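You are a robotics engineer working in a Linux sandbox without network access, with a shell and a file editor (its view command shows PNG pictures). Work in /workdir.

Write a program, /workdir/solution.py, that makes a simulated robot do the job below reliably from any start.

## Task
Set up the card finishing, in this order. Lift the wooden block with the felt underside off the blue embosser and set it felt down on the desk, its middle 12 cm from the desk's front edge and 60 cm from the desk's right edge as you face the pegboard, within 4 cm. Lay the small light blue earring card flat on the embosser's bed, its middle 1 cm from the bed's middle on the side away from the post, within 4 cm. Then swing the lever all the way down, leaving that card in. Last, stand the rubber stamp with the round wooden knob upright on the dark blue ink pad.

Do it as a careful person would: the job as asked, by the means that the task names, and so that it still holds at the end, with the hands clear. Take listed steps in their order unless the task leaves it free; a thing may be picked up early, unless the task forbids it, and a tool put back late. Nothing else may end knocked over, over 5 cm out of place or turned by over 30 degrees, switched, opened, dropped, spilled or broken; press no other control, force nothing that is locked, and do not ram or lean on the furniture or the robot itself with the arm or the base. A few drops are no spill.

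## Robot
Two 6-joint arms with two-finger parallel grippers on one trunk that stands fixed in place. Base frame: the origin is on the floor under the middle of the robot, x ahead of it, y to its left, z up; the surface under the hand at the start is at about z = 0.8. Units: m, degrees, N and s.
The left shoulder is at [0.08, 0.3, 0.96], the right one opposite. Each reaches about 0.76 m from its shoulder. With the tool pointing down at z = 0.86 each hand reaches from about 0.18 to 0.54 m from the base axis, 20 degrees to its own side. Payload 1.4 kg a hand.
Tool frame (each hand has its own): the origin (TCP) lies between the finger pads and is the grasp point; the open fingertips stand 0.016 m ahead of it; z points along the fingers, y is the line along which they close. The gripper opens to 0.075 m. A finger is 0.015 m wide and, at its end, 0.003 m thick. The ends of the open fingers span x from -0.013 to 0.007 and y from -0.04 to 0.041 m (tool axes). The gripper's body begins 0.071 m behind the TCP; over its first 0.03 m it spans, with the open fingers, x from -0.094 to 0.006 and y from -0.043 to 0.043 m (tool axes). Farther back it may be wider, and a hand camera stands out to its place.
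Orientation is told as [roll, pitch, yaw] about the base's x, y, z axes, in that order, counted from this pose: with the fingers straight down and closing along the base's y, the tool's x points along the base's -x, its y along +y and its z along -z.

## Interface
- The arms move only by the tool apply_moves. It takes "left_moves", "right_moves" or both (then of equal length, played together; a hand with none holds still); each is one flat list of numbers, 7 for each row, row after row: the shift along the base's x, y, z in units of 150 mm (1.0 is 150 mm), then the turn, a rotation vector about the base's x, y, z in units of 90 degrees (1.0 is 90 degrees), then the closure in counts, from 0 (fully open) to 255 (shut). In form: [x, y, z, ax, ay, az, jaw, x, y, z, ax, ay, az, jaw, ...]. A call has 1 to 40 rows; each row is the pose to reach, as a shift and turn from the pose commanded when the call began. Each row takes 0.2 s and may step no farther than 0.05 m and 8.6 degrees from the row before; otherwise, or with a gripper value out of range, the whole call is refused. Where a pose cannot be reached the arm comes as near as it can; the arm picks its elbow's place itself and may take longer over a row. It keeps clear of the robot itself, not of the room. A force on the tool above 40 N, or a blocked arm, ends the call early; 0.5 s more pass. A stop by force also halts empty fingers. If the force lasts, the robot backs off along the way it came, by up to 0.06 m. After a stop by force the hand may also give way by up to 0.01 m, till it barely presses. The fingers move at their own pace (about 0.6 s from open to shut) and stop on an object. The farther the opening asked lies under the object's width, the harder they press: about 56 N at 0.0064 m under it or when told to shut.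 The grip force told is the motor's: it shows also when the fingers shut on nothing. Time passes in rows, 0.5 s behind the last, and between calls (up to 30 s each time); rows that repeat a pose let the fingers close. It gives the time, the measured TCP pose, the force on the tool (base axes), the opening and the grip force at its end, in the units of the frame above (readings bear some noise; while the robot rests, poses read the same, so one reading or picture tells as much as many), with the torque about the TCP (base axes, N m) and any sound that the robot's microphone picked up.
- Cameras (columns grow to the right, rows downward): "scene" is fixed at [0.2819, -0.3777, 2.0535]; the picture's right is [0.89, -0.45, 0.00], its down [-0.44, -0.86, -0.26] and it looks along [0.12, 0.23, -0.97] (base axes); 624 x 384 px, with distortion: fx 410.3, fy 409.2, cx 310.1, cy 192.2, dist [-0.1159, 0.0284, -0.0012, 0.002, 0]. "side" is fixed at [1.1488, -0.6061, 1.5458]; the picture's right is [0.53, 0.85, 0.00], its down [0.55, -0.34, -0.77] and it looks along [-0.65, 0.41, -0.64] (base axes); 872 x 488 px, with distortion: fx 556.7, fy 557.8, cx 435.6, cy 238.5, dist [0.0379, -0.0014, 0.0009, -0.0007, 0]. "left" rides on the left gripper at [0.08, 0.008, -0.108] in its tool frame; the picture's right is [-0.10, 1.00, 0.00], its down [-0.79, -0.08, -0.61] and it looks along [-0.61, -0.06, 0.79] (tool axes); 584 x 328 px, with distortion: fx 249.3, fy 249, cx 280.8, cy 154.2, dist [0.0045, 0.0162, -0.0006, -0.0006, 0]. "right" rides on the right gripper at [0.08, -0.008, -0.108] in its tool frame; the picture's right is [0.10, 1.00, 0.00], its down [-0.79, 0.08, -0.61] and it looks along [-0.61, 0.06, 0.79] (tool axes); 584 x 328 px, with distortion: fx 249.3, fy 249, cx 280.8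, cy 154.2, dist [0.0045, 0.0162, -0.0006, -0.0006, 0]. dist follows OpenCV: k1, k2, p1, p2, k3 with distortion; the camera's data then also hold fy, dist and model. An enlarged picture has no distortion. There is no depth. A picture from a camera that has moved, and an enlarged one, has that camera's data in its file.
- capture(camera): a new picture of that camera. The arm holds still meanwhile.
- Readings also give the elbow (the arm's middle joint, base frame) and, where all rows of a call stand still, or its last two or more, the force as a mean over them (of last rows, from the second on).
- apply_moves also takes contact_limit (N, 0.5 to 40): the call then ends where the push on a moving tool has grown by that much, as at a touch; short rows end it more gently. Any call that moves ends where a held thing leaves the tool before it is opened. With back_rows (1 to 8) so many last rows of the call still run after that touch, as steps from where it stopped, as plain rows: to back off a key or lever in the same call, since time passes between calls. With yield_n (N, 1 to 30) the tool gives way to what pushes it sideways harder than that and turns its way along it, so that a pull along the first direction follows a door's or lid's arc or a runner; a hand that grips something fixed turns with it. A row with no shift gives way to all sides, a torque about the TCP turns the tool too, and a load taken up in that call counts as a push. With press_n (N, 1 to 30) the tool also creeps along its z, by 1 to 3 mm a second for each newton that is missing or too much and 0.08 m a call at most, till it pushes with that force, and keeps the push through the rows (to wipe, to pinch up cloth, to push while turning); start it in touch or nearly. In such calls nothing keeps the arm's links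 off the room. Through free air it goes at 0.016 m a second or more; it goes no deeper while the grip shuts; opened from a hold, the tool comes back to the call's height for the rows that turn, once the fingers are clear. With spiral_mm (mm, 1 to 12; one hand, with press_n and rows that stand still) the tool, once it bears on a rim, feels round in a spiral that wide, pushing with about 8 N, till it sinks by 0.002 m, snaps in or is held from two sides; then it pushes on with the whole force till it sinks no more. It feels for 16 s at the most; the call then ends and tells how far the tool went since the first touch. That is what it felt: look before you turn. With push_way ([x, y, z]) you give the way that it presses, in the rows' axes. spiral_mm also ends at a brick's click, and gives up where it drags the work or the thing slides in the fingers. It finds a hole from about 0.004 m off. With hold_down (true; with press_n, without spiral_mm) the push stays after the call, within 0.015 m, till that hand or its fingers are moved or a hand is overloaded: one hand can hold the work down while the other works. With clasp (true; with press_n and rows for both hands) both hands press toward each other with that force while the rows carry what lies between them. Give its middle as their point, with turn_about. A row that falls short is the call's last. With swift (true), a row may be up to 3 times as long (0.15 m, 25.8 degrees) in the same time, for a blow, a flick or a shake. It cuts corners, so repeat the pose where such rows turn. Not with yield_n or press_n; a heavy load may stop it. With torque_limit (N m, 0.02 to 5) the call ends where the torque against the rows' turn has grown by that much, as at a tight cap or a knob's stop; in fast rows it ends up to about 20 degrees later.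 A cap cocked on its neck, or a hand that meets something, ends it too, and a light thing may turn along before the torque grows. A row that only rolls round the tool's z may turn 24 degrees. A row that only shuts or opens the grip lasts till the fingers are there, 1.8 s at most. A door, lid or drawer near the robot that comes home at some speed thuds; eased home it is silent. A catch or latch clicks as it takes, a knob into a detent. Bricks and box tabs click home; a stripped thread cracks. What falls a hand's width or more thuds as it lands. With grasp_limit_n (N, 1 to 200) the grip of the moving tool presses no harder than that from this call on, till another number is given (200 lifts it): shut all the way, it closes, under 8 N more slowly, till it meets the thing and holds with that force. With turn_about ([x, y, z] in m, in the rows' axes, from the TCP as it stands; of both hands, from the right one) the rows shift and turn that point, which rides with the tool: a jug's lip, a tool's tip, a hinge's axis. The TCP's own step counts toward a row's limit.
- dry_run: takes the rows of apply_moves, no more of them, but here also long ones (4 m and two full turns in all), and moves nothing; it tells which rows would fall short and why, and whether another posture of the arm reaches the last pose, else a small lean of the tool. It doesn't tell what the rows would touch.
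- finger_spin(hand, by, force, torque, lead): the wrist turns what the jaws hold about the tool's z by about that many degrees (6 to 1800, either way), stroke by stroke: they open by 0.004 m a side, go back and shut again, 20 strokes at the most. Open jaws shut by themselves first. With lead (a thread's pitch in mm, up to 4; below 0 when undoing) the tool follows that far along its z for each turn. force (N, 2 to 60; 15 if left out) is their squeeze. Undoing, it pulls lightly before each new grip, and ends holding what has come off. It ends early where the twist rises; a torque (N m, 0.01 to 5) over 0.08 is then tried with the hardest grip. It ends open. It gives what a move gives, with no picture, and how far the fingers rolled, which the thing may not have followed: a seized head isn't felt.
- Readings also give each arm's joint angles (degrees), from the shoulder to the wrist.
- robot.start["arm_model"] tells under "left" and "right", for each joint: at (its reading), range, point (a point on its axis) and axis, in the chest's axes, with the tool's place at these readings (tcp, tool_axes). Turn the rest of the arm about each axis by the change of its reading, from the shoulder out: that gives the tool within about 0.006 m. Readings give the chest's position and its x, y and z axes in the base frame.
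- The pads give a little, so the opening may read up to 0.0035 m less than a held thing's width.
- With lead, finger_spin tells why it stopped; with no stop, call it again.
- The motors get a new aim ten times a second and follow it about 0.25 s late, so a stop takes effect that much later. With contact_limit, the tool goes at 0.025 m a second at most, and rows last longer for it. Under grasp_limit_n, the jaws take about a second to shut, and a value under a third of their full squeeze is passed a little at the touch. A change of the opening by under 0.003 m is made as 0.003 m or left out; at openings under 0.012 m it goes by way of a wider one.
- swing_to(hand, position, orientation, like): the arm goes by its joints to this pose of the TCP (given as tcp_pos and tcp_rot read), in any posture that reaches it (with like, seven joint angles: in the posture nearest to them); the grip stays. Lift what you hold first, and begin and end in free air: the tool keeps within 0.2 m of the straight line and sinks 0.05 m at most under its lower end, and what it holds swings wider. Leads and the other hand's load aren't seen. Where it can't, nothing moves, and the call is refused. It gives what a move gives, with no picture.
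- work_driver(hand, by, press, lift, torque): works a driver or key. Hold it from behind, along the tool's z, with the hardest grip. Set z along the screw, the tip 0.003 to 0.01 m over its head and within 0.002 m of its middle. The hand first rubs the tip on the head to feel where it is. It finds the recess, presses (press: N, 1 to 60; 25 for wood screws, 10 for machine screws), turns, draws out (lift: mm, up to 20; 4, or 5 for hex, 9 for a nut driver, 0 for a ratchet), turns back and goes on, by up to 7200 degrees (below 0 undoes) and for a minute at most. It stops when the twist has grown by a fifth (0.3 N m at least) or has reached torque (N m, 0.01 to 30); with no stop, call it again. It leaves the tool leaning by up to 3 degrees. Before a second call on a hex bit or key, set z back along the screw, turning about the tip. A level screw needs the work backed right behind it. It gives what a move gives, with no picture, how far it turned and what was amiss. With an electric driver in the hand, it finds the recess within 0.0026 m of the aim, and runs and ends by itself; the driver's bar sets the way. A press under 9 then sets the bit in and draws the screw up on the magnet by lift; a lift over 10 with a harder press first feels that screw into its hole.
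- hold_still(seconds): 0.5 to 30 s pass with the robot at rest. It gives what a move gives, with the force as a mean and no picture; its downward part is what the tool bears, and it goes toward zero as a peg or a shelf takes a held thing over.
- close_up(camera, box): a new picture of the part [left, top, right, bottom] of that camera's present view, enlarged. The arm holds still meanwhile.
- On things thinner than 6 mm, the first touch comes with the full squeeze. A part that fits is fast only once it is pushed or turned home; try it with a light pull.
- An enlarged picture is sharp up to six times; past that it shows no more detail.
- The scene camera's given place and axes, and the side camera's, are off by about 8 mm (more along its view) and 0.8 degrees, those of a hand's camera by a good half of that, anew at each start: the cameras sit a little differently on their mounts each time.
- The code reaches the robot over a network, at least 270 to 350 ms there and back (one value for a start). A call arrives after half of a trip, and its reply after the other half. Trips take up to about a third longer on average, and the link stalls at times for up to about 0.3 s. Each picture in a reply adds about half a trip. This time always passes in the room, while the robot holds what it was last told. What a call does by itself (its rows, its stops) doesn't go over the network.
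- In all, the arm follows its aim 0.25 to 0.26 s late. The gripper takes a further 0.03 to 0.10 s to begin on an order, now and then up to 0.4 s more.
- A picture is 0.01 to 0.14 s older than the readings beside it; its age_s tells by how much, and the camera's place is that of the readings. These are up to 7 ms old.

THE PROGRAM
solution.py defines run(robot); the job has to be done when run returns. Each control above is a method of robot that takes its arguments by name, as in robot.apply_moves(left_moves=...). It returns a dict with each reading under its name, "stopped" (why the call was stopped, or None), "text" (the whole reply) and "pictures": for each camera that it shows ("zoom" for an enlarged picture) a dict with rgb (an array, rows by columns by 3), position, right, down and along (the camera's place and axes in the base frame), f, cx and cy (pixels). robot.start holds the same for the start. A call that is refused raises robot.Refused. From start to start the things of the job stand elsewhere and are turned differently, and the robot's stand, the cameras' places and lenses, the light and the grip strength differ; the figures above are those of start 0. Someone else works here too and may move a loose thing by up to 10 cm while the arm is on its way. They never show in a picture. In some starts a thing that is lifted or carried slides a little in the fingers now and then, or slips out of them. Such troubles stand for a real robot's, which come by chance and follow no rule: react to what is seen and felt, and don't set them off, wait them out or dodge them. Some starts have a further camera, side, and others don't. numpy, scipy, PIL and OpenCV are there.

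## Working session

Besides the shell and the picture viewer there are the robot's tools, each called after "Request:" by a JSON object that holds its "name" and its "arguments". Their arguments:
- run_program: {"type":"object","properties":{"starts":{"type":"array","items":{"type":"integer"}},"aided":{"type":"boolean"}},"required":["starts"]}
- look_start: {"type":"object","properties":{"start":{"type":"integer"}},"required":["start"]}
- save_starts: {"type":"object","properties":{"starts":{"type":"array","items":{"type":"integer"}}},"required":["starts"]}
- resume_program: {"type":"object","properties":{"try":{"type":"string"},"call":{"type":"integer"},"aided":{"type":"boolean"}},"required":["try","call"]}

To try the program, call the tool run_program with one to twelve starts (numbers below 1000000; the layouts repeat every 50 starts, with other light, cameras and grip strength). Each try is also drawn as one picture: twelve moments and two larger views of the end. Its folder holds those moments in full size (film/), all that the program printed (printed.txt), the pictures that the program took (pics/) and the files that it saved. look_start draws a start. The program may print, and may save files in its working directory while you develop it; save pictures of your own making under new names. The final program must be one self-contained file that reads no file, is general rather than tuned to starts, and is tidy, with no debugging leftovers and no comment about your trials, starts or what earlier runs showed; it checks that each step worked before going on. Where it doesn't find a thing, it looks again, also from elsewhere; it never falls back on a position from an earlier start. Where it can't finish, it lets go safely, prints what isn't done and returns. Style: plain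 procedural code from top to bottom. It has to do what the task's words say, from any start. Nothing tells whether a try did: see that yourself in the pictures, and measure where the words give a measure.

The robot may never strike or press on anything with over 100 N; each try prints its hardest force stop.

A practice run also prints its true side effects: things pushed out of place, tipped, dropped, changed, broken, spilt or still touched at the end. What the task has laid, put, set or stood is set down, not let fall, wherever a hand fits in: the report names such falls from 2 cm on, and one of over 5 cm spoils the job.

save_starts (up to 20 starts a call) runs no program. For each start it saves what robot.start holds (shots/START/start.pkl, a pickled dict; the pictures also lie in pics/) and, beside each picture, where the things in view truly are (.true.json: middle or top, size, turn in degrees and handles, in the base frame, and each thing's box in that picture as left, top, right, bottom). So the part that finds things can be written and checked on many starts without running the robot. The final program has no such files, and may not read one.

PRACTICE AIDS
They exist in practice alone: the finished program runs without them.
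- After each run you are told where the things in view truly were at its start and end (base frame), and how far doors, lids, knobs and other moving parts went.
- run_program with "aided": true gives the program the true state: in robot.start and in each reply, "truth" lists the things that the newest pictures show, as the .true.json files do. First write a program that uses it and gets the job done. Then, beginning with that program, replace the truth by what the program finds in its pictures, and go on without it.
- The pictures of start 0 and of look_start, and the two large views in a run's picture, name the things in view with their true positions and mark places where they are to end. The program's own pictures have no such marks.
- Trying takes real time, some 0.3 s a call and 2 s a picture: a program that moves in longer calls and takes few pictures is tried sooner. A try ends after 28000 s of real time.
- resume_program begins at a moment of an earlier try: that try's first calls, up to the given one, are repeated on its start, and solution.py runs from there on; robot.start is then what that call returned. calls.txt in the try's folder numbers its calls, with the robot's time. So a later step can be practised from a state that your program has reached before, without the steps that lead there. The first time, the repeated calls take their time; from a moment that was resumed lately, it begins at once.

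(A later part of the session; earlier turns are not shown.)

Request:
{"name": "run_program", "arguments": {"starts": [167,168,169,170,171,172,173,174,175,176], "aided": true}}

```text
start 167: the program ran to its end; ended at 489 s after 200 calls; force stops 0; side effects: none; picture: runs/059_start167/film.png
truly, at the start (base frame, m): felt wiping block middle [0.495, -0.045, 0.829], turned -90.0 degrees; desk front top [0.43, -0.05, 0.8], turned -90.0 degrees; earring card middle [0.35, -0.07, 0.8], turned 178.0 degrees; embosser bed top [0.51, 0.0, 0.812], turned -90.0 degrees; embosser lever middle [0.534, 0.0, 0.88], turned to -0.0 degrees (shut 0.0, open 45.0); rubber stamp middle [0.44, 0.243, 0.839], turned 122.0 degrees; ink pad middle [0.382, 0.046, 0.807], turned 167.0 degrees; blue jar lid middle [0.615, 0.315, 0.867], turned -90.0 degrees; blue bead jar middle [0.615, 0.315, 0.835], turned -90.0 degrees; red jar lid middle [0.615, 0.24, 0.867], turned -90.0 degrees; red bead jar middle [0.615, 0.24, 0.835], turned -90.0 degrees; white jar lid middle [0.615, 0.39, 0.867], turned -90.0 degrees; white bead jar middle [0.615, 0.39, 0.835], turned -90.0 degrees; bangle middle [0.62, 0.48, 0.803], turned -90.0 degrees; index card middle [0.615, -0.52, 0.801], turned -90.0 degrees; card embosser middle [0.515, 0.0, 0.821], turned -90.0 degrees
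truly, at the end (base frame, m): felt wiping block middle [0.408, -0.25, 0.817], turned -92.0 degrees; desk front top [0.43, -0.05, 0.8], turned -90.0 degrees; earring card middle [0.507, -0.002, 0.812], turned -150.0 degrees; embosser bed top [0.51, 0.0, 0.812], turned -90.0 degrees; embosser lever middle [0.534, 0.0, 0.88], turned to -0.0 degrees (shut 0.0, open 45.0); rubber stamp middle [0.382, 0.043, 0.854], turned 165.0 degrees; ink pad middle [0.382, 0.046, 0.807], turned 167.0 degrees
truly, parts that move: embosser lever turns from 0 (shut) to 45 (open) degrees: -0 at the start, -0 to 43.5 on the way, -0 at the end; wide shallow drawer slides from 0 (shut) to 360 (open) mm: 0 at the start, 0 to 0 on the way, 0 at the end; right top drawer slides from 0 (shut) to 360 (open) mm: 0 at the start, 0 to 0 on the way, 0 at the end; tare key slides from 0 (shut) to 2 (open) mm: -0 at the start, -0 to -0 on the way, -0 at the end; right middle drawer slides from 0 (shut) to 360 (open) mm: 0 at the start, 0 to 0 on the way, 0 at the end; counter plus key slides from 0 (shut) to 2 (open) mm: -0 at the start, -0 to -0 on the way, -0 at the end; counter zero key slides from 0 (shut) to 2 (open) mm: -0 at the start, -0 to -0 on the way, -0 at the end; mirror light key slides from 0 (shut) to 2 (open) mm: -0 at the start, -0 to -0 on the way, -0 at the end
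All done.

start 168: the program ran to its end; ended at 583 s after 246 calls; force stops 0; side effects: none; picture: runs/059_start168/film.png
truly, at the start (base frame, m): felt wiping block middle [0.445, 0.005, 0.829], turned -90.0 degrees; desk front top [0.38, 0.0, 0.8], turned -90.0 degrees; earring card middle [0.321, -0.026, 0.8], turned 102.0 degrees; embosser bed top [0.46, 0.05, 0.812], turned -90.0 degrees; embosser lever middle [0.484, 0.05, 0.88], turned to -0.0 degrees (shut 0.0, open 45.0); rubber stamp middle [0.502, 0.22, 0.839], turned 97.0 degrees; ink pad middle [0.305, 0.145, 0.807], turned -65.0 degrees; red jar lid middle [0.565, 0.29, 0.867], turned -90.0 degrees; red bead jar middle [0.565, 0.29, 0.835], turned -90.0 degrees; blue jar lid middle [0.565, 0.365, 0.867], turned -90.0 degrees; blue bead jar middle [0.565, 0.365, 0.835], turned -90.0 degrees; white jar lid middle [0.565, 0.44, 0.867], turned -90.0 degrees; white bead jar middle [0.565, 0.44, 0.835], turned -90.0 degrees; index card middle [0.565, -0.47, 0.801], turned -90.0 degrees; card embosser middle [0.465, 0.05, 0.821], turned -90.0 degrees; resin pendant middle [0.68, 0.29, 0.803], turned 0.0 degrees
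truly, at the end (base frame, m): felt wiping block middle [0.354, -0.219, 0.817], turned -90.0 degrees; desk front top [0.38, 0.0, 0.8], turned -90.0 degrees; earring card middle [0.443, 0.023, 0.812], turned 139.0 degrees; embosser bed top [0.46, 0.05, 0.812], turned -90.0 degrees; embosser lever middle [0.484, 0.05, 0.88], turned to -0.0 degrees (shut 0.0, open 45.0); rubber stamp middle [0.304, 0.148, 0.854], turned 115.0 degrees; ink pad middle [0.305, 0.145, 0.807], turned -65.0 degrees; left top drawer middle [0.441, 0.596, 0.672], slid to 0.0 (shut 0.0, open 0.36)
truly, parts that move: embosser lever turns from 0 (shut) to 45 (open) degrees: -0 at the start, -0 to 45 on the way, -0 at the end; right top drawer slides from 0 (shut) to 360 (open) mm: 0 at the start, 0 to 0 on the way, 0 at the end; wide shallow drawer slides from 0 (shut) to 360 (open) mm: 0 at the start, 0 to 0 on the way, 0 at the end; counter plus key slides from 0 (shut) to 2 (open) mm: -0 at the start, -0 to -0 on the way, -0 at the end; left top drawer slides from 0 (shut) to 360 (open) mm: 0 at the start, 0 to 0 on the way, 0 at the end; tare key slides from 0 (shut) to 2 (open) mm: -0 at the start, -0 to -0 on the way, -0 at the end; right middle drawer slides from 0 (shut) to 360 (open) mm: 0 at the start, 0 to 0 on the way, 0 at the end; mirror light key slides from 0 (shut) to 2 (open) mm: -0 at the start, -0 to -0 on the way, -0 at the end
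get_card_ready: no sight of the card
All done.

start 169: the program ran to its end; ended at 470 s after 194 calls; force stops 0; side effects: none; picture: runs/059_start169/film.png
truly, at the start (base frame, m): felt wiping block middle [0.495, -0.095, 0.829], turned -90.0 degrees; desk front top [0.43, -0.1, 0.8], turned -90.0 degrees; earring card middle [0.32, -0.177, 0.8], turned -130.0 degrees; embosser bed top [0.51, -0.05, 0.812], turned -90.0 degrees; embosser lever middle [0.534, -0.05, 0.88], turned to -0.0 degrees (shut 0.0, open 45.0); rubber stamp middle [0.54, 0.07, 0.839], turned 83.0 degrees; ink pad middle [0.37, 0.162, 0.807], turned 47.0 degrees; blue jar lid middle [0.615, 0.265, 0.867], turned -90.0 degrees; white jar lid middle [0.615, 0.34, 0.867], turned -90.0 degrees; blue bead jar middle [0.615, 0.265, 0.835], turned -90.0 degrees; white bead jar middle [0.615, 0.34, 0.835], turned -90.0 degrees; red jar lid middle [0.615, 0.19, 0.867], turned -90.0 degrees; red bead jar middle [0.615, 0.19, 0.835], turned -90.0 degrees; bangle middle [0.62, 0.43, 0.803], turned -90.0 degrees; card embosser middle [0.515, -0.05, 0.821], turned -90.0 degrees; wide shallow drawer middle [0.493, -0.089, 0.698], slid to 0.0 (shut 0.0, open 0.36)
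truly, at the end (base frame, m): felt wiping block middle [0.397, -0.307, 0.817], turned -91.0 degrees; desk front top [0.43, -0.1, 0.8], turned -90.0 degrees; earring card middle [0.497, -0.054, 0.812], turned -102.0 degrees; embosser bed top [0.51, -0.05, 0.812], turned -90.0 degrees; embosser lever middle [0.534, -0.05, 0.88], turned to -0.0 degrees (shut 0.0, open 45.0); rubber stamp middle [0.372, 0.16, 0.854], turned 50.0 degrees; ink pad middle [0.37, 0.162, 0.807], turned 47.0 degrees
truly, parts that move: embosser lever turns from 0 (shut) to 45 (open) degrees: -0 at the start, -0 to 43.8 on the way, -0 at the end; wide shallow drawer slides from 0 (shut) to 360 (open) mm: 0 at the start, 0 to 0 on the way, 0 at the end; right top drawer slides from 0 (shut) to 360 (open) mm: 0 at the start, 0 to 0 on the way, 0 at the end; right middle drawer slides from 0 (shut) to 360 (open) mm: 0 at the start, 0 to 0 on the way, 0 at the end; counter plus key slides from 0 (shut) to 2 (open) mm: -0 at the start, -0 to -0 on the way, -0 at the end; counter zero key slides from 0 (shut) to 2 (open) mm: -0 at the start, -0 to -0 on the way, -0 at the end; mirror head turns from 0 (shut) to 35 (open) degrees: 0 at the start, 0 to 0 on the way, 0 at the end; spray bottle trigger turns from 0 (shut) to 20 (open) degrees: -0 at the start, -0 to -0 on the way, -0 at the end
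All done.

start 170: the program ran to its end; ended at 628 s after 274 calls; force stops 0; side effects: none; picture: runs/059_start170/film.png
truly, at the start (base frame, m): felt wiping block middle [0.445, -0.045, 0.829], turned -90.0 degrees; desk front top [0.38, -0.05, 0.8], turned -90.0 degrees; earring card middle [0.51, -0.172, 0.8], turned 176.0 degrees; embosser bed top [0.46, 0.0, 0.812], turned -90.0 degrees; embosser lever middle [0.484, 0.0, 0.88], turned to -0.0 degrees (shut 0.0, open 45.0); rubber stamp middle [0.432, 0.203, 0.839], turned 148.0 degrees; ink pad middle [0.327, 0.051, 0.807], turned -177.0 degrees; blue jar lid middle [0.565, 0.315, 0.867], turned -90.0 degrees; blue bead jar middle [0.565, 0.315, 0.835], turned -90.0 degrees; red jar lid middle [0.565, 0.24, 0.867], turned -90.0 degrees; red bead jar middle [0.565, 0.24, 0.835], turned -90.0 degrees; white jar lid middle [0.565, 0.39, 0.867], turned -90.0 degrees; white bead jar middle [0.565, 0.39, 0.835], turned -90.0 degrees; bangle middle [0.57, 0.48, 0.803], turned -90.0 degrees; index card middle [0.565, -0.52, 0.801], turned -90.0 degrees; resin pendant middle [0.68, 0.295, 0.803], turned 0.0 degrees
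truly, at the end (base frame, m): felt wiping block middle [0.374, -0.259, 0.817], turned -89.0 degrees; desk front top [0.38, -0.05, 0.8], turned -90.0 degrees; earring card middle [0.46, -0.003, 0.812], turned -144.0 degrees; embosser bed top [0.46, 0.0, 0.812], turned -90.0 degrees; embosser lever middle [0.484, 0.0, 0.88], turned to -0.0 degrees (shut 0.0, open 45.0); rubber stamp middle [0.328, 0.05, 0.854], turned -178.0 degrees; ink pad middle [0.327, 0.051, 0.807], turned -177.0 degrees
truly, parts that move: embosser lever turns from 0 (shut) to 45 (open) degrees: -0 at the start, -0 to 43.4 on the way, -0 at the end; wide shallow drawer slides from 0 (shut) to 360 (open) mm: 0 at the start, 0 to 0 on the way, 0 at the end; right top drawer slides from 0 (shut) to 360 (open) mm: 0 at the start, 0 to 0 on the way, 0 at the end; tare key slides from 0 (shut) to 2 (open) mm: -0 at the start, -0 to -0 on the way, -0 at the end; counter plus key slides from 0 (shut) to 2 (open) mm: -0 at the start, -0 to -0 on the way, -0 at the end; counter zero key slides from 0 (shut) to 2 (open) mm: -0 at the start, -0 to -0 on the way, -0 at the end; right middle drawer slides from 0 (shut) to 360 (open) mm: 0 at the start, 0 to 0 on the way, 0 at the end; mirror head turns from 0 (shut) to 35 (open) degrees: 0 at the start, 0 to 0 on the way, 0 at the end
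move_block: stopped in row 10 (right hand): the held thing left the tool; the commanded pose is now the measured one
move_block: stopped in row 8 (right hand): the held thing left the tool; the commanded pose is now the measured one
move_block: the block is not at its place
All done.

start 171: the program ran to its end; ended at 550 s after 232 calls; force stops 1, the hardest at 40 N; side effects: none; picture: runs/059_start171/film.png
truly, at the start (base frame, m): felt wiping block middle [0.495, -0.045, 0.829], turned -90.0 degrees; desk front top [0.43, -0.05, 0.8], turned -90.0 degrees; earring card middle [0.496, -0.249, 0.8], turned -23.0 degrees; embosser bed top [0.51, 0.0, 0.812], turned -90.0 degrees; embosser lever middle [0.534, 0.0, 0.88], turned to -0.0 degrees (shut 0.0, open 45.0); rubber stamp middle [0.453, 0.266, 0.839], turned -22.0 degrees; ink pad middle [0.371, 0.114, 0.807], turned -100.0 degrees; blue jar lid middle [0.615, 0.315, 0.867], turned -90.0 degrees; blue bead jar middle [0.615, 0.315, 0.835], turned -90.0 degrees; red jar lid middle [0.615, 0.24, 0.867], turned -90.0 degrees; red bead jar middle [0.615, 0.24, 0.835], turned -90.0 degrees; white jar lid middle [0.615, 0.39, 0.867], turned -90.0 degrees; white bead jar middle [0.615, 0.39, 0.835], turned -90.0 degrees; bangle middle [0.62, 0.48, 0.803], turned -90.0 degrees; index card middle [0.615, -0.52, 0.801], turned -90.0 degrees; card embosser middle [0.515, 0.0, 0.821], turned -90.0 degrees
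truly, at the end (base frame, m): felt wiping block middle [0.414, -0.252, 0.817], turned -92.0 degrees; desk front top [0.43, -0.05, 0.8], turned -90.0 degrees; earring card middle [0.502, 0.002, 0.812], turned -46.0 degrees; embosser bed top [0.51, 0.0, 0.812], turned -90.0 degrees; embosser lever middle [0.534, 0.0, 0.88], turned to -0.0 degrees (shut 0.0, open 45.0); rubber stamp middle [0.372, 0.114, 0.854], turned -104.0 degrees; ink pad middle [0.371, 0.114, 0.807], turned -100.0 degrees
truly, parts that move: embosser lever turns from 0 (shut) to 45 (open) degrees: -0 at the start, -0 to 43.6 on the way, -0 at the end; wide shallow drawer slides from 0 (shut) to 360 (open) mm: 0 at the start, 0 to 0 on the way, 0 at the end; right top drawer slides from 0 (shut) to 360 (open) mm: 0 at the start, 0 to 0 on the way, 0 at the end; tare key slides from 0 (shut) to 2 (open) mm: -0 at the start, -0 to -0 on the way, -0 at the end; counter plus key slides from 0 (shut) to 2 (open) mm: -0 at the start, -0 to -0 on the way, -0 at the end; counter zero key slides from 0 (shut) to 2 (open) mm: -0 at the start, -0 to -0 on the way, -0 at the end; right middle drawer slides from 0 (shut) to 360 (open) mm: 0 at the start, 0 to 0 on the way, 0 at the end; mirror light key slides from 0 (shut) to 2 (open) mm: -0 at the start, -0 to -0 on the way, -0 at the end
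swing_lever: stopped in row 37 (right hand): the force on the tool passed its limit at 40 N (the readings are from after the stop); the commanded pose is now the measured one
All done.

start 172: the program ran to its end; ended at 548 s after 229 calls; force stops 0; side effects: none; picture: runs/059_start172/film.png
truly, at the start (base frame, m): felt wiping block middle [0.445, -0.045, 0.829], turned -90.0 degrees; desk front top [0.38, -0.05, 0.8], turned -90.0 degrees; earring card middle [0.334, -0.114, 0.8], turned -98.0 degrees; embosser bed top [0.46, 0.0, 0.812], turned -90.0 degrees; embosser lever middle [0.484, 0.0, 0.88], turned to -0.0 degrees (shut 0.0, open 45.0); rubber stamp middle [0.487, 0.249, 0.839], turned -161.0 degrees; ink pad middle [0.328, 0.05, 0.807], turned -115.0 degrees; blue jar lid middle [0.565, 0.315, 0.867], turned -90.0 degrees; blue bead jar middle [0.565, 0.315, 0.835], turned -90.0 degrees; red jar lid middle [0.565, 0.24, 0.867], turned -90.0 degrees; red bead jar middle [0.565, 0.24, 0.835], turned -90.0 degrees; white jar lid middle [0.565, 0.39, 0.867], turned -90.0 degrees; white bead jar middle [0.565, 0.39, 0.835], turned -90.0 degrees; bangle middle [0.57, 0.48, 0.803], turned -90.0 degrees; index card middle [0.565, -0.52, 0.801], turned -90.0 degrees; resin pendant middle [0.68, 0.295, 0.803], turned 0.0 degrees
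truly, at the end (base frame, m): felt wiping block middle [0.368, -0.251, 0.817], turned -98.0 degrees; desk front top [0.38, -0.05, 0.8], turned -90.0 degrees; earring card middle [0.459, 0.005, 0.812], turned -53.0 degrees; embosser bed top [0.46, 0.0, 0.812], turned -90.0 degrees; embosser lever middle [0.484, 0.0, 0.88], turned to -0.0 degrees (shut 0.0, open 45.0); rubber stamp middle [0.32, 0.051, 0.854], turned -115.0 degrees; ink pad middle [0.328, 0.05, 0.807], turned -115.0 degrees
truly, parts that move: embosser lever turns from 0 (shut) to 45 (open) degrees: -0 at the start, -0 to 43.1 on the way, -0 at the end; wide shallow drawer slides from 0 (shut) to 360 (open) mm: 0 at the start, 0 to 0 on the way, 0 at the end; right top drawer slides from 0 (shut) to 360 (open) mm: 0 at the start, 0 to 0 on the way, 0 at the end; tare key slides from 0 (shut) to 2 (open) mm: -0 at the start, -0 to -0 on the way, -0 at the end; counter plus key slides from 0 (shut) to 2 (open) mm: -0 at the start, -0 to -0 on the way, -0 at the end; right middle drawer slides from 0 (shut) to 360 (open) mm: 0 at the start, 0 to 0 on the way, 0 at the end; mirror light key slides from 0 (shut) to 2 (open) mm: -0 at the start, -0 to -0 on the way, -0 at the end; counter zero key slides from 0 (shut) to 2 (open) mm: -0 at the start, -0 to -0 on the way, -0 at the end
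move_block: stopped in row 8 (right hand): the held thing left the tool; the commanded pose is now the measured one
All done.

start 173: the program ran to its end; ended at 527 s after 215 calls; force stops 0; side effects: none; picture: runs/059_start173/film.png
truly, at the start (base frame, m): felt wiping block middle [0.495, -0.045, 0.829], turned -90.0 degrees; desk front top [0.43, -0.05, 0.8], turned -90.0 degrees; earring card middle [0.553, -0.139, 0.8], turned 14.0 degrees; embosser bed top [0.51, 0.0, 0.812], turned -90.0 degrees; embosser lever middle [0.534, 0.0, 0.88], turned to -0.0 degrees (shut 0.0, open 45.0); rubber stamp middle [0.536, 0.195, 0.839], turned 131.0 degrees; ink pad middle [0.374, 0.284, 0.807], turned -113.0 degrees; blue jar lid middle [0.615, 0.315, 0.867], turned -90.0 degrees; blue bead jar middle [0.615, 0.315, 0.835], turned -90.0 degrees; red jar lid middle [0.615, 0.24, 0.867], turned -90.0 degrees; red bead jar middle [0.615, 0.24, 0.835], turned -90.0 degrees; white jar lid middle [0.615, 0.39, 0.867], turned -90.0 degrees; white bead jar middle [0.615, 0.39, 0.835], turned -90.0 degrees; bangle middle [0.62, 0.48, 0.803], turned -90.0 degrees; index card middle [0.615, -0.52, 0.801], turned -90.0 degrees; card embosser middle [0.515, 0.0, 0.821], turned -90.0 degrees
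truly, at the end (base frame, m): felt wiping block middle [0.418, -0.217, 0.817], turned -91.0 degrees; desk front top [0.43, -0.05, 0.8], turned -90.0 degrees; earring card middle [0.508, 0.003, 0.812], turned 53.0 degrees; embosser bed top [0.51, 0.0, 0.812], turned -90.0 degrees; embosser lever middle [0.534, 0.0, 0.88], turned to -0.0 degrees (shut 0.0, open 45.0); rubber stamp middle [0.375, 0.286, 0.854], turned 67.0 degrees; ink pad middle [0.374, 0.284, 0.807], turned -113.0 degrees
truly, parts that move: embosser lever turns from 0 (shut) to 45 (open) degrees: -0 at the start, -0 to 43.1 on the way, -0 at the end; wide shallow drawer slides from 0 (shut) to 360 (open) mm: 0 at the start, 0 to 0 on the way, 0 at the end; right top drawer slides from 0 (shut) to 360 (open) mm: 0 at the start, 0 to 0 on the way, 0 at the end; tare key slides from 0 (shut) to 2 (open) mm: -0 at the start, -0 to -0 on the way, -0 at the end; counter plus key slides from 0 (shut) to 2 (open) mm: -0 at the start, -0 to -0 on the way, -0 at the end; right middle drawer slides from 0 (shut) to 360 (open) mm: 0 at the start, 0 to 0 on the way, 0 at the end; counter zero key slides from 0 (shut) to 2 (open) mm: -0 at the start, -0 to -0 on the way, -0 at the end; mirror light key slides from 0 (shut) to 2 (open) mm: -0 at the start, -0 to -0 on the way, -0 at the end
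All done.

start 174: the program ran to its end; ended at 492 s after 204 calls; force stops 0; side effects: none; picture: runs/059_start174/film.png
truly, at the start (base frame, m): felt wiping block middle [0.495, -0.045, 0.829], turned -90.0 degrees; desk front top [0.43, -0.05, 0.8], turned -90.0 degrees; earring card middle [0.395, -0.137, 0.8], turned 71.0 degrees; embosser bed top [0.51, 0.0, 0.812], turned -90.0 degrees; embosser lever middle [0.534, 0.0, 0.88], turned to -0.0 degrees (shut 0.0, open 45.0); rubber stamp middle [0.476, 0.208, 0.839], turned -111.0 degrees; ink pad middle [0.374, 0.114, 0.807], turned 127.0 degrees; blue jar lid middle [0.615, 0.315, 0.867], turned -90.0 degrees; blue bead jar middle [0.615, 0.315, 0.835], turned -90.0 degrees; red jar lid middle [0.615, 0.24, 0.867], turned -90.0 degrees; red bead jar middle [0.615, 0.24, 0.835], turned -90.0 degrees; white jar lid middle [0.615, 0.39, 0.867], turned -90.0 degrees; white bead jar middle [0.615, 0.39, 0.835], turned -90.0 degrees; bangle middle [0.62, 0.48, 0.803], turned -90.0 degrees; index card middle [0.615, -0.52, 0.801], turned -90.0 degrees; card embosser middle [0.515, 0.0, 0.821], turned -90.0 degrees
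truly, at the end (base frame, m): felt wiping block middle [0.419, -0.241, 0.817], turned -89.0 degrees; desk front top [0.43, -0.05, 0.8], turned -90.0 degrees; earring card middle [0.504, 0.002, 0.812], turned 103.0 degrees; embosser bed top [0.51, 0.0, 0.812], turned -90.0 degrees; embosser lever middle [0.534, 0.0, 0.88], turned to -0.0 degrees (shut 0.0, open 45.0); rubber stamp middle [0.373, 0.113, 0.854], turned -59.0 degrees; ink pad middle [0.374, 0.114, 0.807], turned 127.0 degrees
truly, parts that move: embosser lever turns from 0 (shut) to 45 (open) degrees: -0 at the start, -0 to 43.5 on the way, -0 at the end; wide shallow drawer slides from 0 (shut) to 360 (open) mm: 0 at the start, 0 to 0 on the way, 0 at the end; tare key slides from 0 (shut) to 2 (open) mm: -0 at the start, -0 to -0 on the way, -0 at the end; right top drawer slides from 0 (shut) to 360 (open) mm: 0 at the start, 0 to 0 on the way, 0 at the end; right middle drawer slides from 0 (shut) to 360 (open) mm: 0 at the start, 0 to 0 on the way, 0 at the end; mirror light key slides from 0 (shut) to 2 (open) mm: -0 at the start, -0 to -0 on the way, -0 at the end; counter zero key slides from 0 (shut) to 2 (open) mm: -0 at the start, -0 to -0 on the way, -0 at the end; counter plus key slides from 0 (shut) to 2 (open) mm: -0 at the start, -0 to -0 on the way, -0 at the end
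All done.

start 175: the program ran to its end; ended at 504 s after 208 calls; force stops 0; side effects: none; picture: runs/059_start175/film.png
truly, at the start (base frame, m): felt wiping block middle [0.545, -0.095, 0.829], turned -90.0 degrees; desk front top [0.48, -0.1, 0.8], turned -90.0 degrees; earring card middle [0.395, -0.168, 0.8], turned -124.0 degrees; embosser bed top [0.56, -0.05, 0.812], turned -90.0 degrees; embosser lever middle [0.584, -0.05, 0.88], turned to -0.0 degrees (shut 0.0, open 45.0); rubber stamp middle [0.551, 0.21, 0.839], turned -64.0 degrees; ink pad middle [0.439, 0.177, 0.807], turned 18.0 degrees; blue jar lid middle [0.665, 0.265, 0.867], turned -90.0 degrees; white jar lid middle [0.665, 0.34, 0.867], turned -90.0 degrees; blue bead jar middle [0.665, 0.265, 0.835], turned -90.0 degrees; white bead jar middle [0.665, 0.34, 0.835], turned -90.0 degrees; red jar lid middle [0.665, 0.19, 0.867], turned -90.0 degrees; red bead jar middle [0.665, 0.19, 0.835], turned -90.0 degrees; card embosser middle [0.565, -0.05, 0.821], turned -90.0 degrees; bangle middle [0.67, 0.43, 0.803], turned -90.0 degrees; wide shallow drawer middle [0.543, -0.089, 0.698], slid to 0.0 (shut 0.0, open 0.36)
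truly, at the end (base frame, m): felt wiping block middle [0.473, -0.279, 0.817], turned -89.0 degrees; desk front top [0.48, -0.1, 0.8], turned -90.0 degrees; earring card middle [0.572, -0.039, 0.812], turned -118.0 degrees; embosser bed top [0.578, -0.041, 0.812], turned -88.0 degrees; embosser lever middle [0.602, -0.04, 0.88], turned to -0.0 degrees (shut 0.0, open 45.0); rubber stamp middle [0.44, 0.176, 0.854], turned 16.0 degrees; ink pad middle [0.439, 0.177, 0.807], turned 18.0 degrees
truly, parts that move: embosser lever turns from 0 (shut) to 45 (open) degrees: -0 at the start, -0 to 43.2 on the way, -0 at the end; wide shallow drawer slides from 0 (shut) to 360 (open) mm: 0 at the start, 0 to 0 on the way, 0 at the end; tare key slides from 0 (shut) to 2 (open) mm: -0 at the start, -0 to -0 on the way, -0 at the end; right top drawer slides from 0 (shut) to 360 (open) mm: 0 at the start, 0 to 0 on the way, 0 at the end; right middle drawer slides from 0 (shut) to 360 (open) mm: 0 at the start, 0 to 0 on the way, 0 at the end; counter plus key slides from 0 (shut) to 2 (open) mm: -0 at the start, -0 to -0 on the way, -0 at the end; counter zero key slides from 0 (shut) to 2 (open) mm: -0 at the start, -0 to -0 on the way, -0 at the end; mirror light key slides from 0 (shut) to 2 (open) mm: -0 at the start, -0 to -0 on the way, -0 at the end
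All done.

start 176: the program ran to its end; ended at 513 s after 211 calls; force stops 0; side effects: none; picture: runs/059_start176/film.png
truly, at the start (base frame, m): felt wiping block middle [0.545, -0.095, 0.829], turned -90.0 degrees; desk front top [0.48, -0.1, 0.8], turned -90.0 degrees; earring card middle [0.525, -0.209, 0.8], turned 83.0 degrees; embosser bed top [0.56, -0.05, 0.812], turned -90.0 degrees; embosser lever middle [0.584, -0.05, 0.88], turned to -0.0 degrees (shut 0.0, open 45.0); rubber stamp middle [0.554, 0.238, 0.839], turned -59.0 degrees; ink pad middle [0.414, 0.198, 0.807], turned -26.0 degrees; blue jar lid middle [0.665, 0.265, 0.867], turned -90.0 degrees; white jar lid middle [0.665, 0.34, 0.867], turned -90.0 degrees; blue bead jar middle [0.665, 0.265, 0.835], turned -90.0 degrees; white bead jar middle [0.665, 0.34, 0.835], turned -90.0 degrees; red jar lid middle [0.665, 0.19, 0.867], turned -90.0 degrees; red bead jar middle [0.665, 0.19, 0.835], turned -90.0 degrees; card embosser middle [0.565, -0.05, 0.821], turned -90.0 degrees; bangle middle [0.67, 0.43, 0.803], turned -90.0 degrees; wide shallow drawer middle [0.543, -0.089, 0.698], slid to 0.0 (shut 0.0, open 0.36)
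truly, at the end (base frame, m): felt wiping block middle [0.459, -0.288, 0.817], turned -89.0 degrees; desk front top [0.48, -0.1, 0.8], turned -90.0 degrees; earring card middle [0.55, -0.051, 0.812], turned 114.0 degrees; embosser bed top [0.56, -0.05, 0.812], turned -90.0 degrees; embosser lever middle [0.584, -0.05, 0.88], turned to -0.0 degrees (shut 0.0, open 45.0); rubber stamp middle [0.417, 0.198, 0.854], turned -27.0 degrees; ink pad middle [0.414, 0.198, 0.807], turned -26.0 degrees
truly, parts that move: embosser lever turns from 0 (shut) to 45 (open) degrees: -0 at the start, -0 to 43.5 on the way, -0 at the end; wide shallow drawer slides from 0 (shut) to 360 (open) mm: 0 at the start, 0 to 0 on the way, 0 at the end; right top drawer slides from 0 (shut) to 360 (open) mm: 0 at the start, 0 to 0 on the way, 0 at the end; tare key slides from 0 (shut) to 2 (open) mm: -0 at the start, -0 to -0 on the way, -0 at the end; counter plus key slides from 0 (shut) to 2 (open) mm: -0 at the start, -0 to -0 on the way, -0 at the end; right middle drawer slides from 0 (shut) to 360 (open) mm: 0 at the start, 0 to 0 on the way, 0 at the end; counter zero key slides from 0 (shut) to 2 (open) mm: -0 at the start, -0 to -0 on the way, -0 at the end; mirror light key slides from 0 (shut) to 2 (open) mm: -0 at the start, -0 to -0 on the way, -0 at the end
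All done.
```

```bash
cd /workdir && cat src/c_vision.py
```

```text
# ---------------------------------------------------------------- pictures

def project(picture, points):
    """Pixels of points in the base frame; far outside the picture where they can't be seen."""
    axes = np.array([picture['right'], picture['down'], picture['along']])
    local = (points - np.array(picture['position'])) @ axes.T
    depth = np.maximum(local[..., 2], 1e-3)
    x, y = np.clip(local[..., 0] / depth, -2, 2), np.clip(local[..., 1] / depth, -2, 2)
    k1, k2, p1, p2, k3 = picture.get('dist', np.zeros(5))
    r2 = x * x + y * y
    radial = np.where(r2 < 2.2, 1 + r2 * (k1 + r2 * (k2 + r2 * k3)), 3)
    u = x * radial + 2 * p1 * x * y + p2 * (r2 + 2 * x * x)
    v = y * radial + 2 * p2 * x * y + p1 * (r2 + 2 * y * y)
    return np.stack([picture['f'] * u + picture['cx'],
                     picture.get('fy', picture['f']) * v + picture['cy']], axis=-1)


def sample(image, pixels):
    return cv2.remap(image, pixels.astype(np.float32), None, cv2.INTER_LINEAR)


def fill(shape, outlines):
    """Mask of the convex hulls of some sets of pixels."""
    mask = np.zeros(shape[:2], np.uint8)
    for pixels in outlines:
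        hull = cv2.convexHull(np.round(pixels * 16).astype(np.int32))
        cv2.fillConvexPoly(mask, hull, 1, shift=4)
    return mask


def ramp(value, zero, one):
    return np.clip((value - zero) / (one - zero), 0, 1)


def desk_colour(rgb):
    """The desk is the brightest large area of a picture."""
    image = cv2.GaussianBlur(rgb.astype(np.float32), (0, 0), 1.0)
    grey = image.mean(axis=2)
    bright = grey >= np.percentile(grey, 75)
    usable = (grey > 0.75 * np.percentile(grey, 85)) & (image.max(axis=2) < 250)
    colour = np.median(np.log(image[usable if usable.sum() > 500 else bright] + 8), axis=0)
    return colour - colour.mean() + np.log(np.median(grey[bright]) + 8)


def finger_parts(hand, sections):
    """The two fingers as they stand now, in the tool frame."""
    half = max(now[hand + '_finger_gap'], 0) / 2
    return [np.array([(x, side * (half + y), z) for z, back, thickness in sections
                      for x in (0.006, back) for y in (0, thickness)]) for side in (-1, 1)]


def measure_mount(picture, hand):
    """Where the hand's camera really sits, from where it sees the two fingertips."""
    grid = np.array(list(itertools.product(np.arange(-22, 22.5, 0.5), repeat=2)))
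    position, rot = pose(hand)
    shifts = []
    for finger in finger_parts(hand, FINGER[:2]):
        points, normals, _ = outline_points(picture, [('black', finger)], lambda p: position + p @ rot.T)
        pixels = project(picture, position + points @ rot.T)
        near_tip = pixels[:, 1] < pixels[:, 1].min() + 22
        pixels, normals = pixels[near_tip] + grid[:, None], 1.5 * normals[near_tip]
        contrast = sample(picture['tone'], pixels + normals) / (sample(picture['tone'], pixels - normals) + 0.1)
        score = np.tanh(np.log(contrast.mean(axis=2) + 0.01) / 0.25).mean(axis=1)
        if score.max() < 0.5:
            return None
        shifts.append(grid[score.argmax()])
    if np.abs(shifts[0] - shifts[1]).max() > 12:
        return None
    tips = position + np.array([part.mean(axis=0) for part in finger_parts(hand, FINGER[:2])]) @ rot.T
    target = project(picture, tips) + shifts
    return least_squares(lambda d: np.r_[(project(picture, tips - rot @ d) - target).ravel(), d / 0.006],
                         np.zeros(3), x_scale=0.001).x


def read_colours(picture, camera):
    """Adds to a picture how well each pixel matches each colour, and which pixels show the room."""
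    picture = dict(picture, camera=camera)
    image = cv2.GaussianBlur(picture['rgb'].astype(np.float32), (0, 0), 0.9)
    red, green, blue = np.moveaxis(np.log(image + 8) - white[camera].astype(np.float32), 2, 0)
    light = picture['light'] = (red + green + blue) / 3
    picture['tone'] = np.sqrt(image)
    bluish = ramp(blue - red, -0.08, 0.25) * ramp(blue - red, 1.0, 0.8) * (image[..., 0] < 248)
    picture['light blue'] = bluish * ramp(light, -1.5, -1.2)
    picture['blue'] = np.maximum(ramp(blue - red, -0.05, 0.08) * ramp(light, -0.25, -0.5),
                                 0.7 * ramp(blue - red, -0.3, -0.15) * ramp(light, -0.9, -1.2))
    picture['dark blue'] = bluish * ramp(light, -0.2, -0.5) * ramp(blue - green, 0.06, 0.18)
    picture['wood'] = (ramp(red - blue, 0.15, 0.38) * ramp(green - blue, 0.06, 0.17)
                       * ramp(red - green - 0.16 * (red - blue), -0.02, 0.02))
    picture['wood or red'] = np.maximum(picture['wood'], ramp(red - green, 0.25, 0.45))
    picture['black'] = ramp(light, -0.6, -1.0) * ramp(green - red, 0.12, 0.04) * ramp(red - blue, 0.4, 0.25)
    picture['free'] = np.ones(light.shape, np.float32)
    if camera in ('left', 'right'):
        if mount.get(camera) is None and now[camera + '_finger_gap'] > 0.03 and 'dist' in picture:
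            mount[camera] = measure_mount(picture, camera)
        picture['tcp'], rot = pose(camera)
        if mount.get(camera) is not None:
            picture['position'] = picture['position'] + rot @ mount[camera]
        fingers = fill(light.shape, [project(picture, picture['tcp'] + part @ rot.T)
                                     for part in finger_parts(camera, FINGER)])
        fingers[int(picture['cy'] + 0.33 * picture['f']):] = 1      # the gripper's body
        picture['free'] -= cv2.dilate(fingers, np.ones((9, 9), np.uint8))
    return picture


def top_view(picture, image, xs, ys, z):
    """An image as seen from above on the level z; rows go along x and columns along y."""
    x, y = np.meshgrid(xs, ys, indexing='ij')
    return sample(image, project(picture, np.dstack([x, y, np.full(x.shape, z)])))


def search(picture, name, near, reach, yaws):
    """Best place and turn of a thing's outline around a point, and its score from 0 to 1."""
    colour = SHAPES[name][0][0]
    parts = [points for part_colour, points in SHAPES[name] if part_colour == colour]
    cell, eye = 0.002, np.array(picture['position'])
    level = near[2] + parts[0][:, 2].max()
    templates = []
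    for yaw in yaws:
        rays = [near + points @ turn([0, 0, yaw]).T - eye for points in parts]
        templates.append([(eye + ray * ((level - eye[2]) / np.minimum(ray[:, 2:], -0.02)) - near)[:, 1::-1] / cell
                          for ray in rays])
    half = int(min(max(np.abs(part).max() for template in templates for part in template), 90)) + 6
    steps = (np.ones(2) * reach / cell).astype(int)
    xs, ys = (near[i] + cell * np.arange(-half - steps[i], half + steps[i] + 1) for i in (0, 1))
    match = np.maximum(picture[colour], picture['wood'] * 0.8 * (name == 'embosser'))
    view = top_view(picture, (match - 0.5) * picture['free'], xs, ys, level)
    best = (-1, near, 0)
    for yaw, template in zip(yaws, templates):
        inside = fill((2 * half + 1,) * 2, [part + half for part in template])
        ring = cv2.dilate(inside, np.ones((9, 9), np.uint8)) - inside
        kernel = (inside / inside.sum() - ring / max(ring.sum(), 1)).astype(np.float32)
        _, score, _, (column, row) = cv2.minMaxLoc(cv2.matchTemplate(view, kernel, cv2.TM_CCORR))
        if score > best[0]:
            best = (score, near + cell * np.array([row - steps[0], column - steps[1], 0]), yaw)
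    return best


def outline_points(picture, parts, place):
    """Points along the visible outline of the parts: in the thing's frame, their outward ways, their colours."""
    hulls = []
    for _, points in parts:
        pixels = project(picture, place(points)).astype(np.float32)
        order = cv2.convexHull(pixels, returnPoints=False).ravel()
        hulls.append((points[order], pixels[order]))
    points, normals, colours = [], [], []
    for index, (corners, pixels) in enumerate(hulls):
        sides = np.roll(pixels, -1, axis=0) - pixels
        lengths = np.linalg.norm(sides, axis=1)
        ends = np.cumsum(lengths)
        for distance in (np.arange(64) + 0.5) / 64 * ends[-1]:
            i = np.searchsorted(ends, distance)
            share = 1 - (ends[i] - distance) / lengths[i]
            pixel = tuple(map(float, pixels[i] + share * sides[i]))
            if all(cv2.pointPolygonTest(other, pixel, True) < -2 for _, other in hulls[index + 1:]) and all(
                    cv2.pointPolygonTest(other, pixel, True) < -2
                    for (colour, _), (_, other) in zip(parts, hulls[:index]) if colour == parts[index][0]):
                points.append(corners[i] + share * (corners[(i + 1) % len(corners)] - corners[i]))
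                normals.append(np.array([sides[i, 1], -sides[i, 0]]) / lengths[i])
                colours.append(parts[index][0])
    return np.array(points), np.array(normals), np.array(colours)


def fit(picture, parts, start, yaw, height_doubt, slack):
    """Fits a thing's outline to the picture's edges.

    A hand's camera is also allowed a tilt about the tool, so that the result is
    the thing's true offset from the tool, added to the tool's reading.
    """
    centre = picture.get('tcp', start)
    doubt = np.array([1, 1, height_doubt, 90, 3.5, 3.5, 0.6] if 'tcp' in picture
                     else [1, 1, 1e-4, 90, 0.01, 0.01, 1.0])
    first = np.r_[start, yaw, 0, 0, 0]

    def place(points, state):
        return centre + (state[:3] + points @ turn([0, 0, state[3]]).T - centre) @ turn([*state[4:6], 0]).T

    state = first
    per_metre = picture['f'] / np.linalg.norm(start - picture['position'])
    for window in [w for w in (0.03, 0.02, 0.014, 0.009, 0.006, 0.004, 0.0025, 0.0025) if w <= slack]:
        points, normals, colours = outline_points(picture, parts, lambda p: place(p, state))
        pixels = project(picture, place(points, state))
        span = max(3, int(window * per_metre))
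        steps = np.arange(-span - 3, span + 4)
        across = pixels[:, None] + steps[:, None] * normals[:, None]
        tone = sample(picture['tone'], across)
        match = sum(sample(picture[c], across) * (colours == c)[:, None] for c in set(colours))
        free = sample(picture['free'], across)
        drop = np.clip(match[:, :-6] - match[:, 6:], 0, 1) * (free[:, :-6] * free[:, 6:] > 0.99)
        edge = np.linalg.norm(tone[:, 4:-2] - tone[:, 2:-4], axis=2)
        strength = drop * np.sqrt(edge) * np.exp(-0.5 * (steps[3:-3] / span) ** 2)
        peak = strength.argmax(axis=1)
        good = drop[np.arange(len(peak)), peak] > 0.3
        if good.sum() < 12:
            return None
        weight = edge ** 3 * (np.abs(np.arange(2 * span + 1) - peak[:, None]) <= 2) + 1e-9
        edges = pixels + normals * ((weight * steps[3:-3]).sum(axis=1) / weight.sum(axis=1))[:, None]

        def misses(trial):
            return ((project(picture, place(points, trial)) - edges) * normals).sum(axis=1)[good] + trial[6]

        def cost(trial):
            miss = misses(trial) / (span / 3)
            return np.r_[0.6 * np.sign(miss) * np.sqrt(np.log1p(miss ** 2)), (trial - first) / doubt]

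        state = least_squares(cost, state, x_scale=[1e-3] * 3 + [1] * 4, max_nfev=12).x
    agreeing = np.sum(np.abs(misses(state)) < max(1.5, 0.0012 * per_metre))
    visible = max(np.sum(free[:, span + 3] > 0.99), 1)
    return dict(at=state[:3], yaw=state[3], tilt=state[4:6],
                agree=agreeing / visible, visible=visible / len(points))


def best_of(fits):
    return max(filter(None, fits), key=lambda found: found['agree'] ** 2 * found['visible'], default=None)


def locate(picture, name, near, reach, height_doubt=0.008):
    """The thing's place ('at', under its middle) and 'yaw' in a picture, or None."""
    yaws = np.arange(*{'embosser': (-40, 41, 5), 'toppled stamp': (-180, 180, 7.5)}.get(name, (-90, 90, 7.5)))
    score, start, yaw = search(picture, name, np.asarray(near, float), reach, yaws)
    if apart(start, near) > 0.02:
        score, start, yaw = search(picture, name, start, 0.02, yaws)
    starts = [(start, yaw)] if score > 0.25 else []
    if starts and name in ('card', 'pad'):      # nearly square, so a quarter turn may look as good at first
        starts += [(start, yaw + 90), search(picture, name, start, 0.03, yaw + np.arange(75, 106, 7.5))[1:]]
    if world.get(name) and apart(world[name]['at'], near) < 0.01:
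        starts.append((near, world[name]['yaw']))
    slacks = (0.009, 0.03) if name in ('embosser', 'toppled stamp') and 'tcp' in picture else (0.009,)
    fits = [fit(picture, SHAPES[name], *start, height_doubt, slack) for start in starts for slack in slacks]
    return best_of(found for found in fits if found and found['agree'] > 0.55 and found['visible'] > 0.4)


def locate_tilted(picture, name, near):
    """Finds a thing close to a hand that leans much more than its readings tell."""
    fits = []
    for tilt in itertools.product((-5, 0, 5), repeat=2):
        found = locate(levelled(picture, tilt), name, near, 0.05)
        if found:
            fits.append(dict(found, tilt=found['tilt'] + tilt))
    return best_of(fits)


def without(picture, *names):
    """The picture with some known things masked out."""
    outlines = [project(picture, placed(world[name], 1.1 * rounded_box(np.subtract(high, low), np.add(low, high) / 2)))
                for name in names if world.get(name) for low, high in BOXES[name]]
    return dict(picture, free=picture['free'] * (1 - fill(picture['free'].shape, outlines)))


def unhidden(picture, name):
    """The picture without what may hide a thing or be taken for it."""
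    if name == 'pad':
        wood = cv2.dilate((picture['wood'] > 0.5).astype(np.uint8), np.ones((3, 3), np.uint8))
        picture = dict(picture, free=picture['free'] * (1 - wood))
    return without(picture, *{'card': ['embosser', 'pad'], 'pad': ['embosser'], 'stamp': ['block']}.get(name, []))


def levelled(picture, tilt):
    """A hand's picture with a tilt about the tool taken out."""
    back = turn([*tilt, 0]).T
    return dict(picture, position=picture['tcp'] + back @ (picture['position'] - picture['tcp']),
                **{axis: back @ picture[axis] for axis in ('right', 'down', 'along')})


def card_on_plate(picture, embosser):
    """The card as a sharp light rectangle on the embosser's glossy plate, or None."""
    picture, steps = levelled(picture, embosser['tilt']), np.arange(-0.12, 0.12, 0.001)
    best = (0.55, None)
    for yaw in range(0, 180, 5):
        grid = placed(embosser, BED_Z * UP) + steps[:, None, None] * heading(yaw) + steps[:, None] * heading(yaw + 90)
        pixels = project(picture, grid)
        light, score = sample(picture['light'], pixels), 0
        for axis, half, side in ((0, 30, (45, 1)), (1, 22, (1, 60))):
            rise = cv2.blur(np.tanh((np.roll(light, -2, axis) - np.roll(light, 2, axis)) / 0.2), side)
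            score = score + (np.roll(rise, half, axis) - np.roll(rise, -half, axis)) / 4
        score *= cv2.blur(sample(picture['light blue'], pixels), (45, 60)) > 0.3
        score *= np.abs((grid - embosser['at']) @ turn([0, 0, embosser['yaw']])).max(axis=2) < 0.06
        if score.max() > best[0]:
            best = (score.max(), dict(at=grid.reshape(-1, 3)[score.argmax()], yaw=yaw))
    return best[1]


def desk_edge(picture, start, way, length, reach):
    """The desk's straight edge near a line, which has the desk on its left.

    Gives a point of the edge and its direction, or None.
    """
    along, across = np.arange(0, length, 0.004), np.arange(-reach, reach, 0.001)
    inward = np.cross(UP, way)
    pixels = project(picture, start + along[:, None, None] * way + across[:, None] * inward)
    light, free = sample(picture['light'], pixels), sample(picture['free'], pixels) > 0.99
    rise = np.zeros(light.shape)
    rise[:, 4:-4] = np.tanh((light[:, 8:] - light[:, :-8]) / 0.7) * (free[:, 8:] & free[:, :-8])
    rise *= np.roll(light, -8, axis=1) > -0.9
    rows, best = np.arange(len(along))[:, None], (0, None)
    for slope in np.arange(-0.1, 0.1, 0.002 / length):
        columns = np.arange(len(across)) + np.round(slope * (along - length / 2) / 0.001).astype(int)[:, None]
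        columns = columns.clip(0, len(across) - 1)
        total = rise[rows, columns].sum(axis=0)
        if total.max() > best[0]:
            best = (total.max(), columns[:, total.argmax()])
    if best[0] < 12:
        return None
    columns = (best[1][:, None] + np.arange(-5, 6)).clip(1, len(across) - 2)
    shine = np.exp(light)
    steepness = np.maximum(shine[rows, columns + 1] - shine[rows, columns - 1], 1e-6) ** 3
    offsets = (steepness * across[columns]).sum(axis=1) / steepness.sum(axis=1)
    good = rise[rows[:, 0], best[1]] > 0.4
    middle = along[good].mean()
    offset, slope = least_squares(lambda line: (line[0] + line[1] * (along - middle) - offsets)[good],
                                  [np.median(offsets[good]), 0], loss='soft_l1', f_scale=0.001).x
    return start + middle * way + offset * inward, (way + slope * inward) / np.hypot(1, slope)
```

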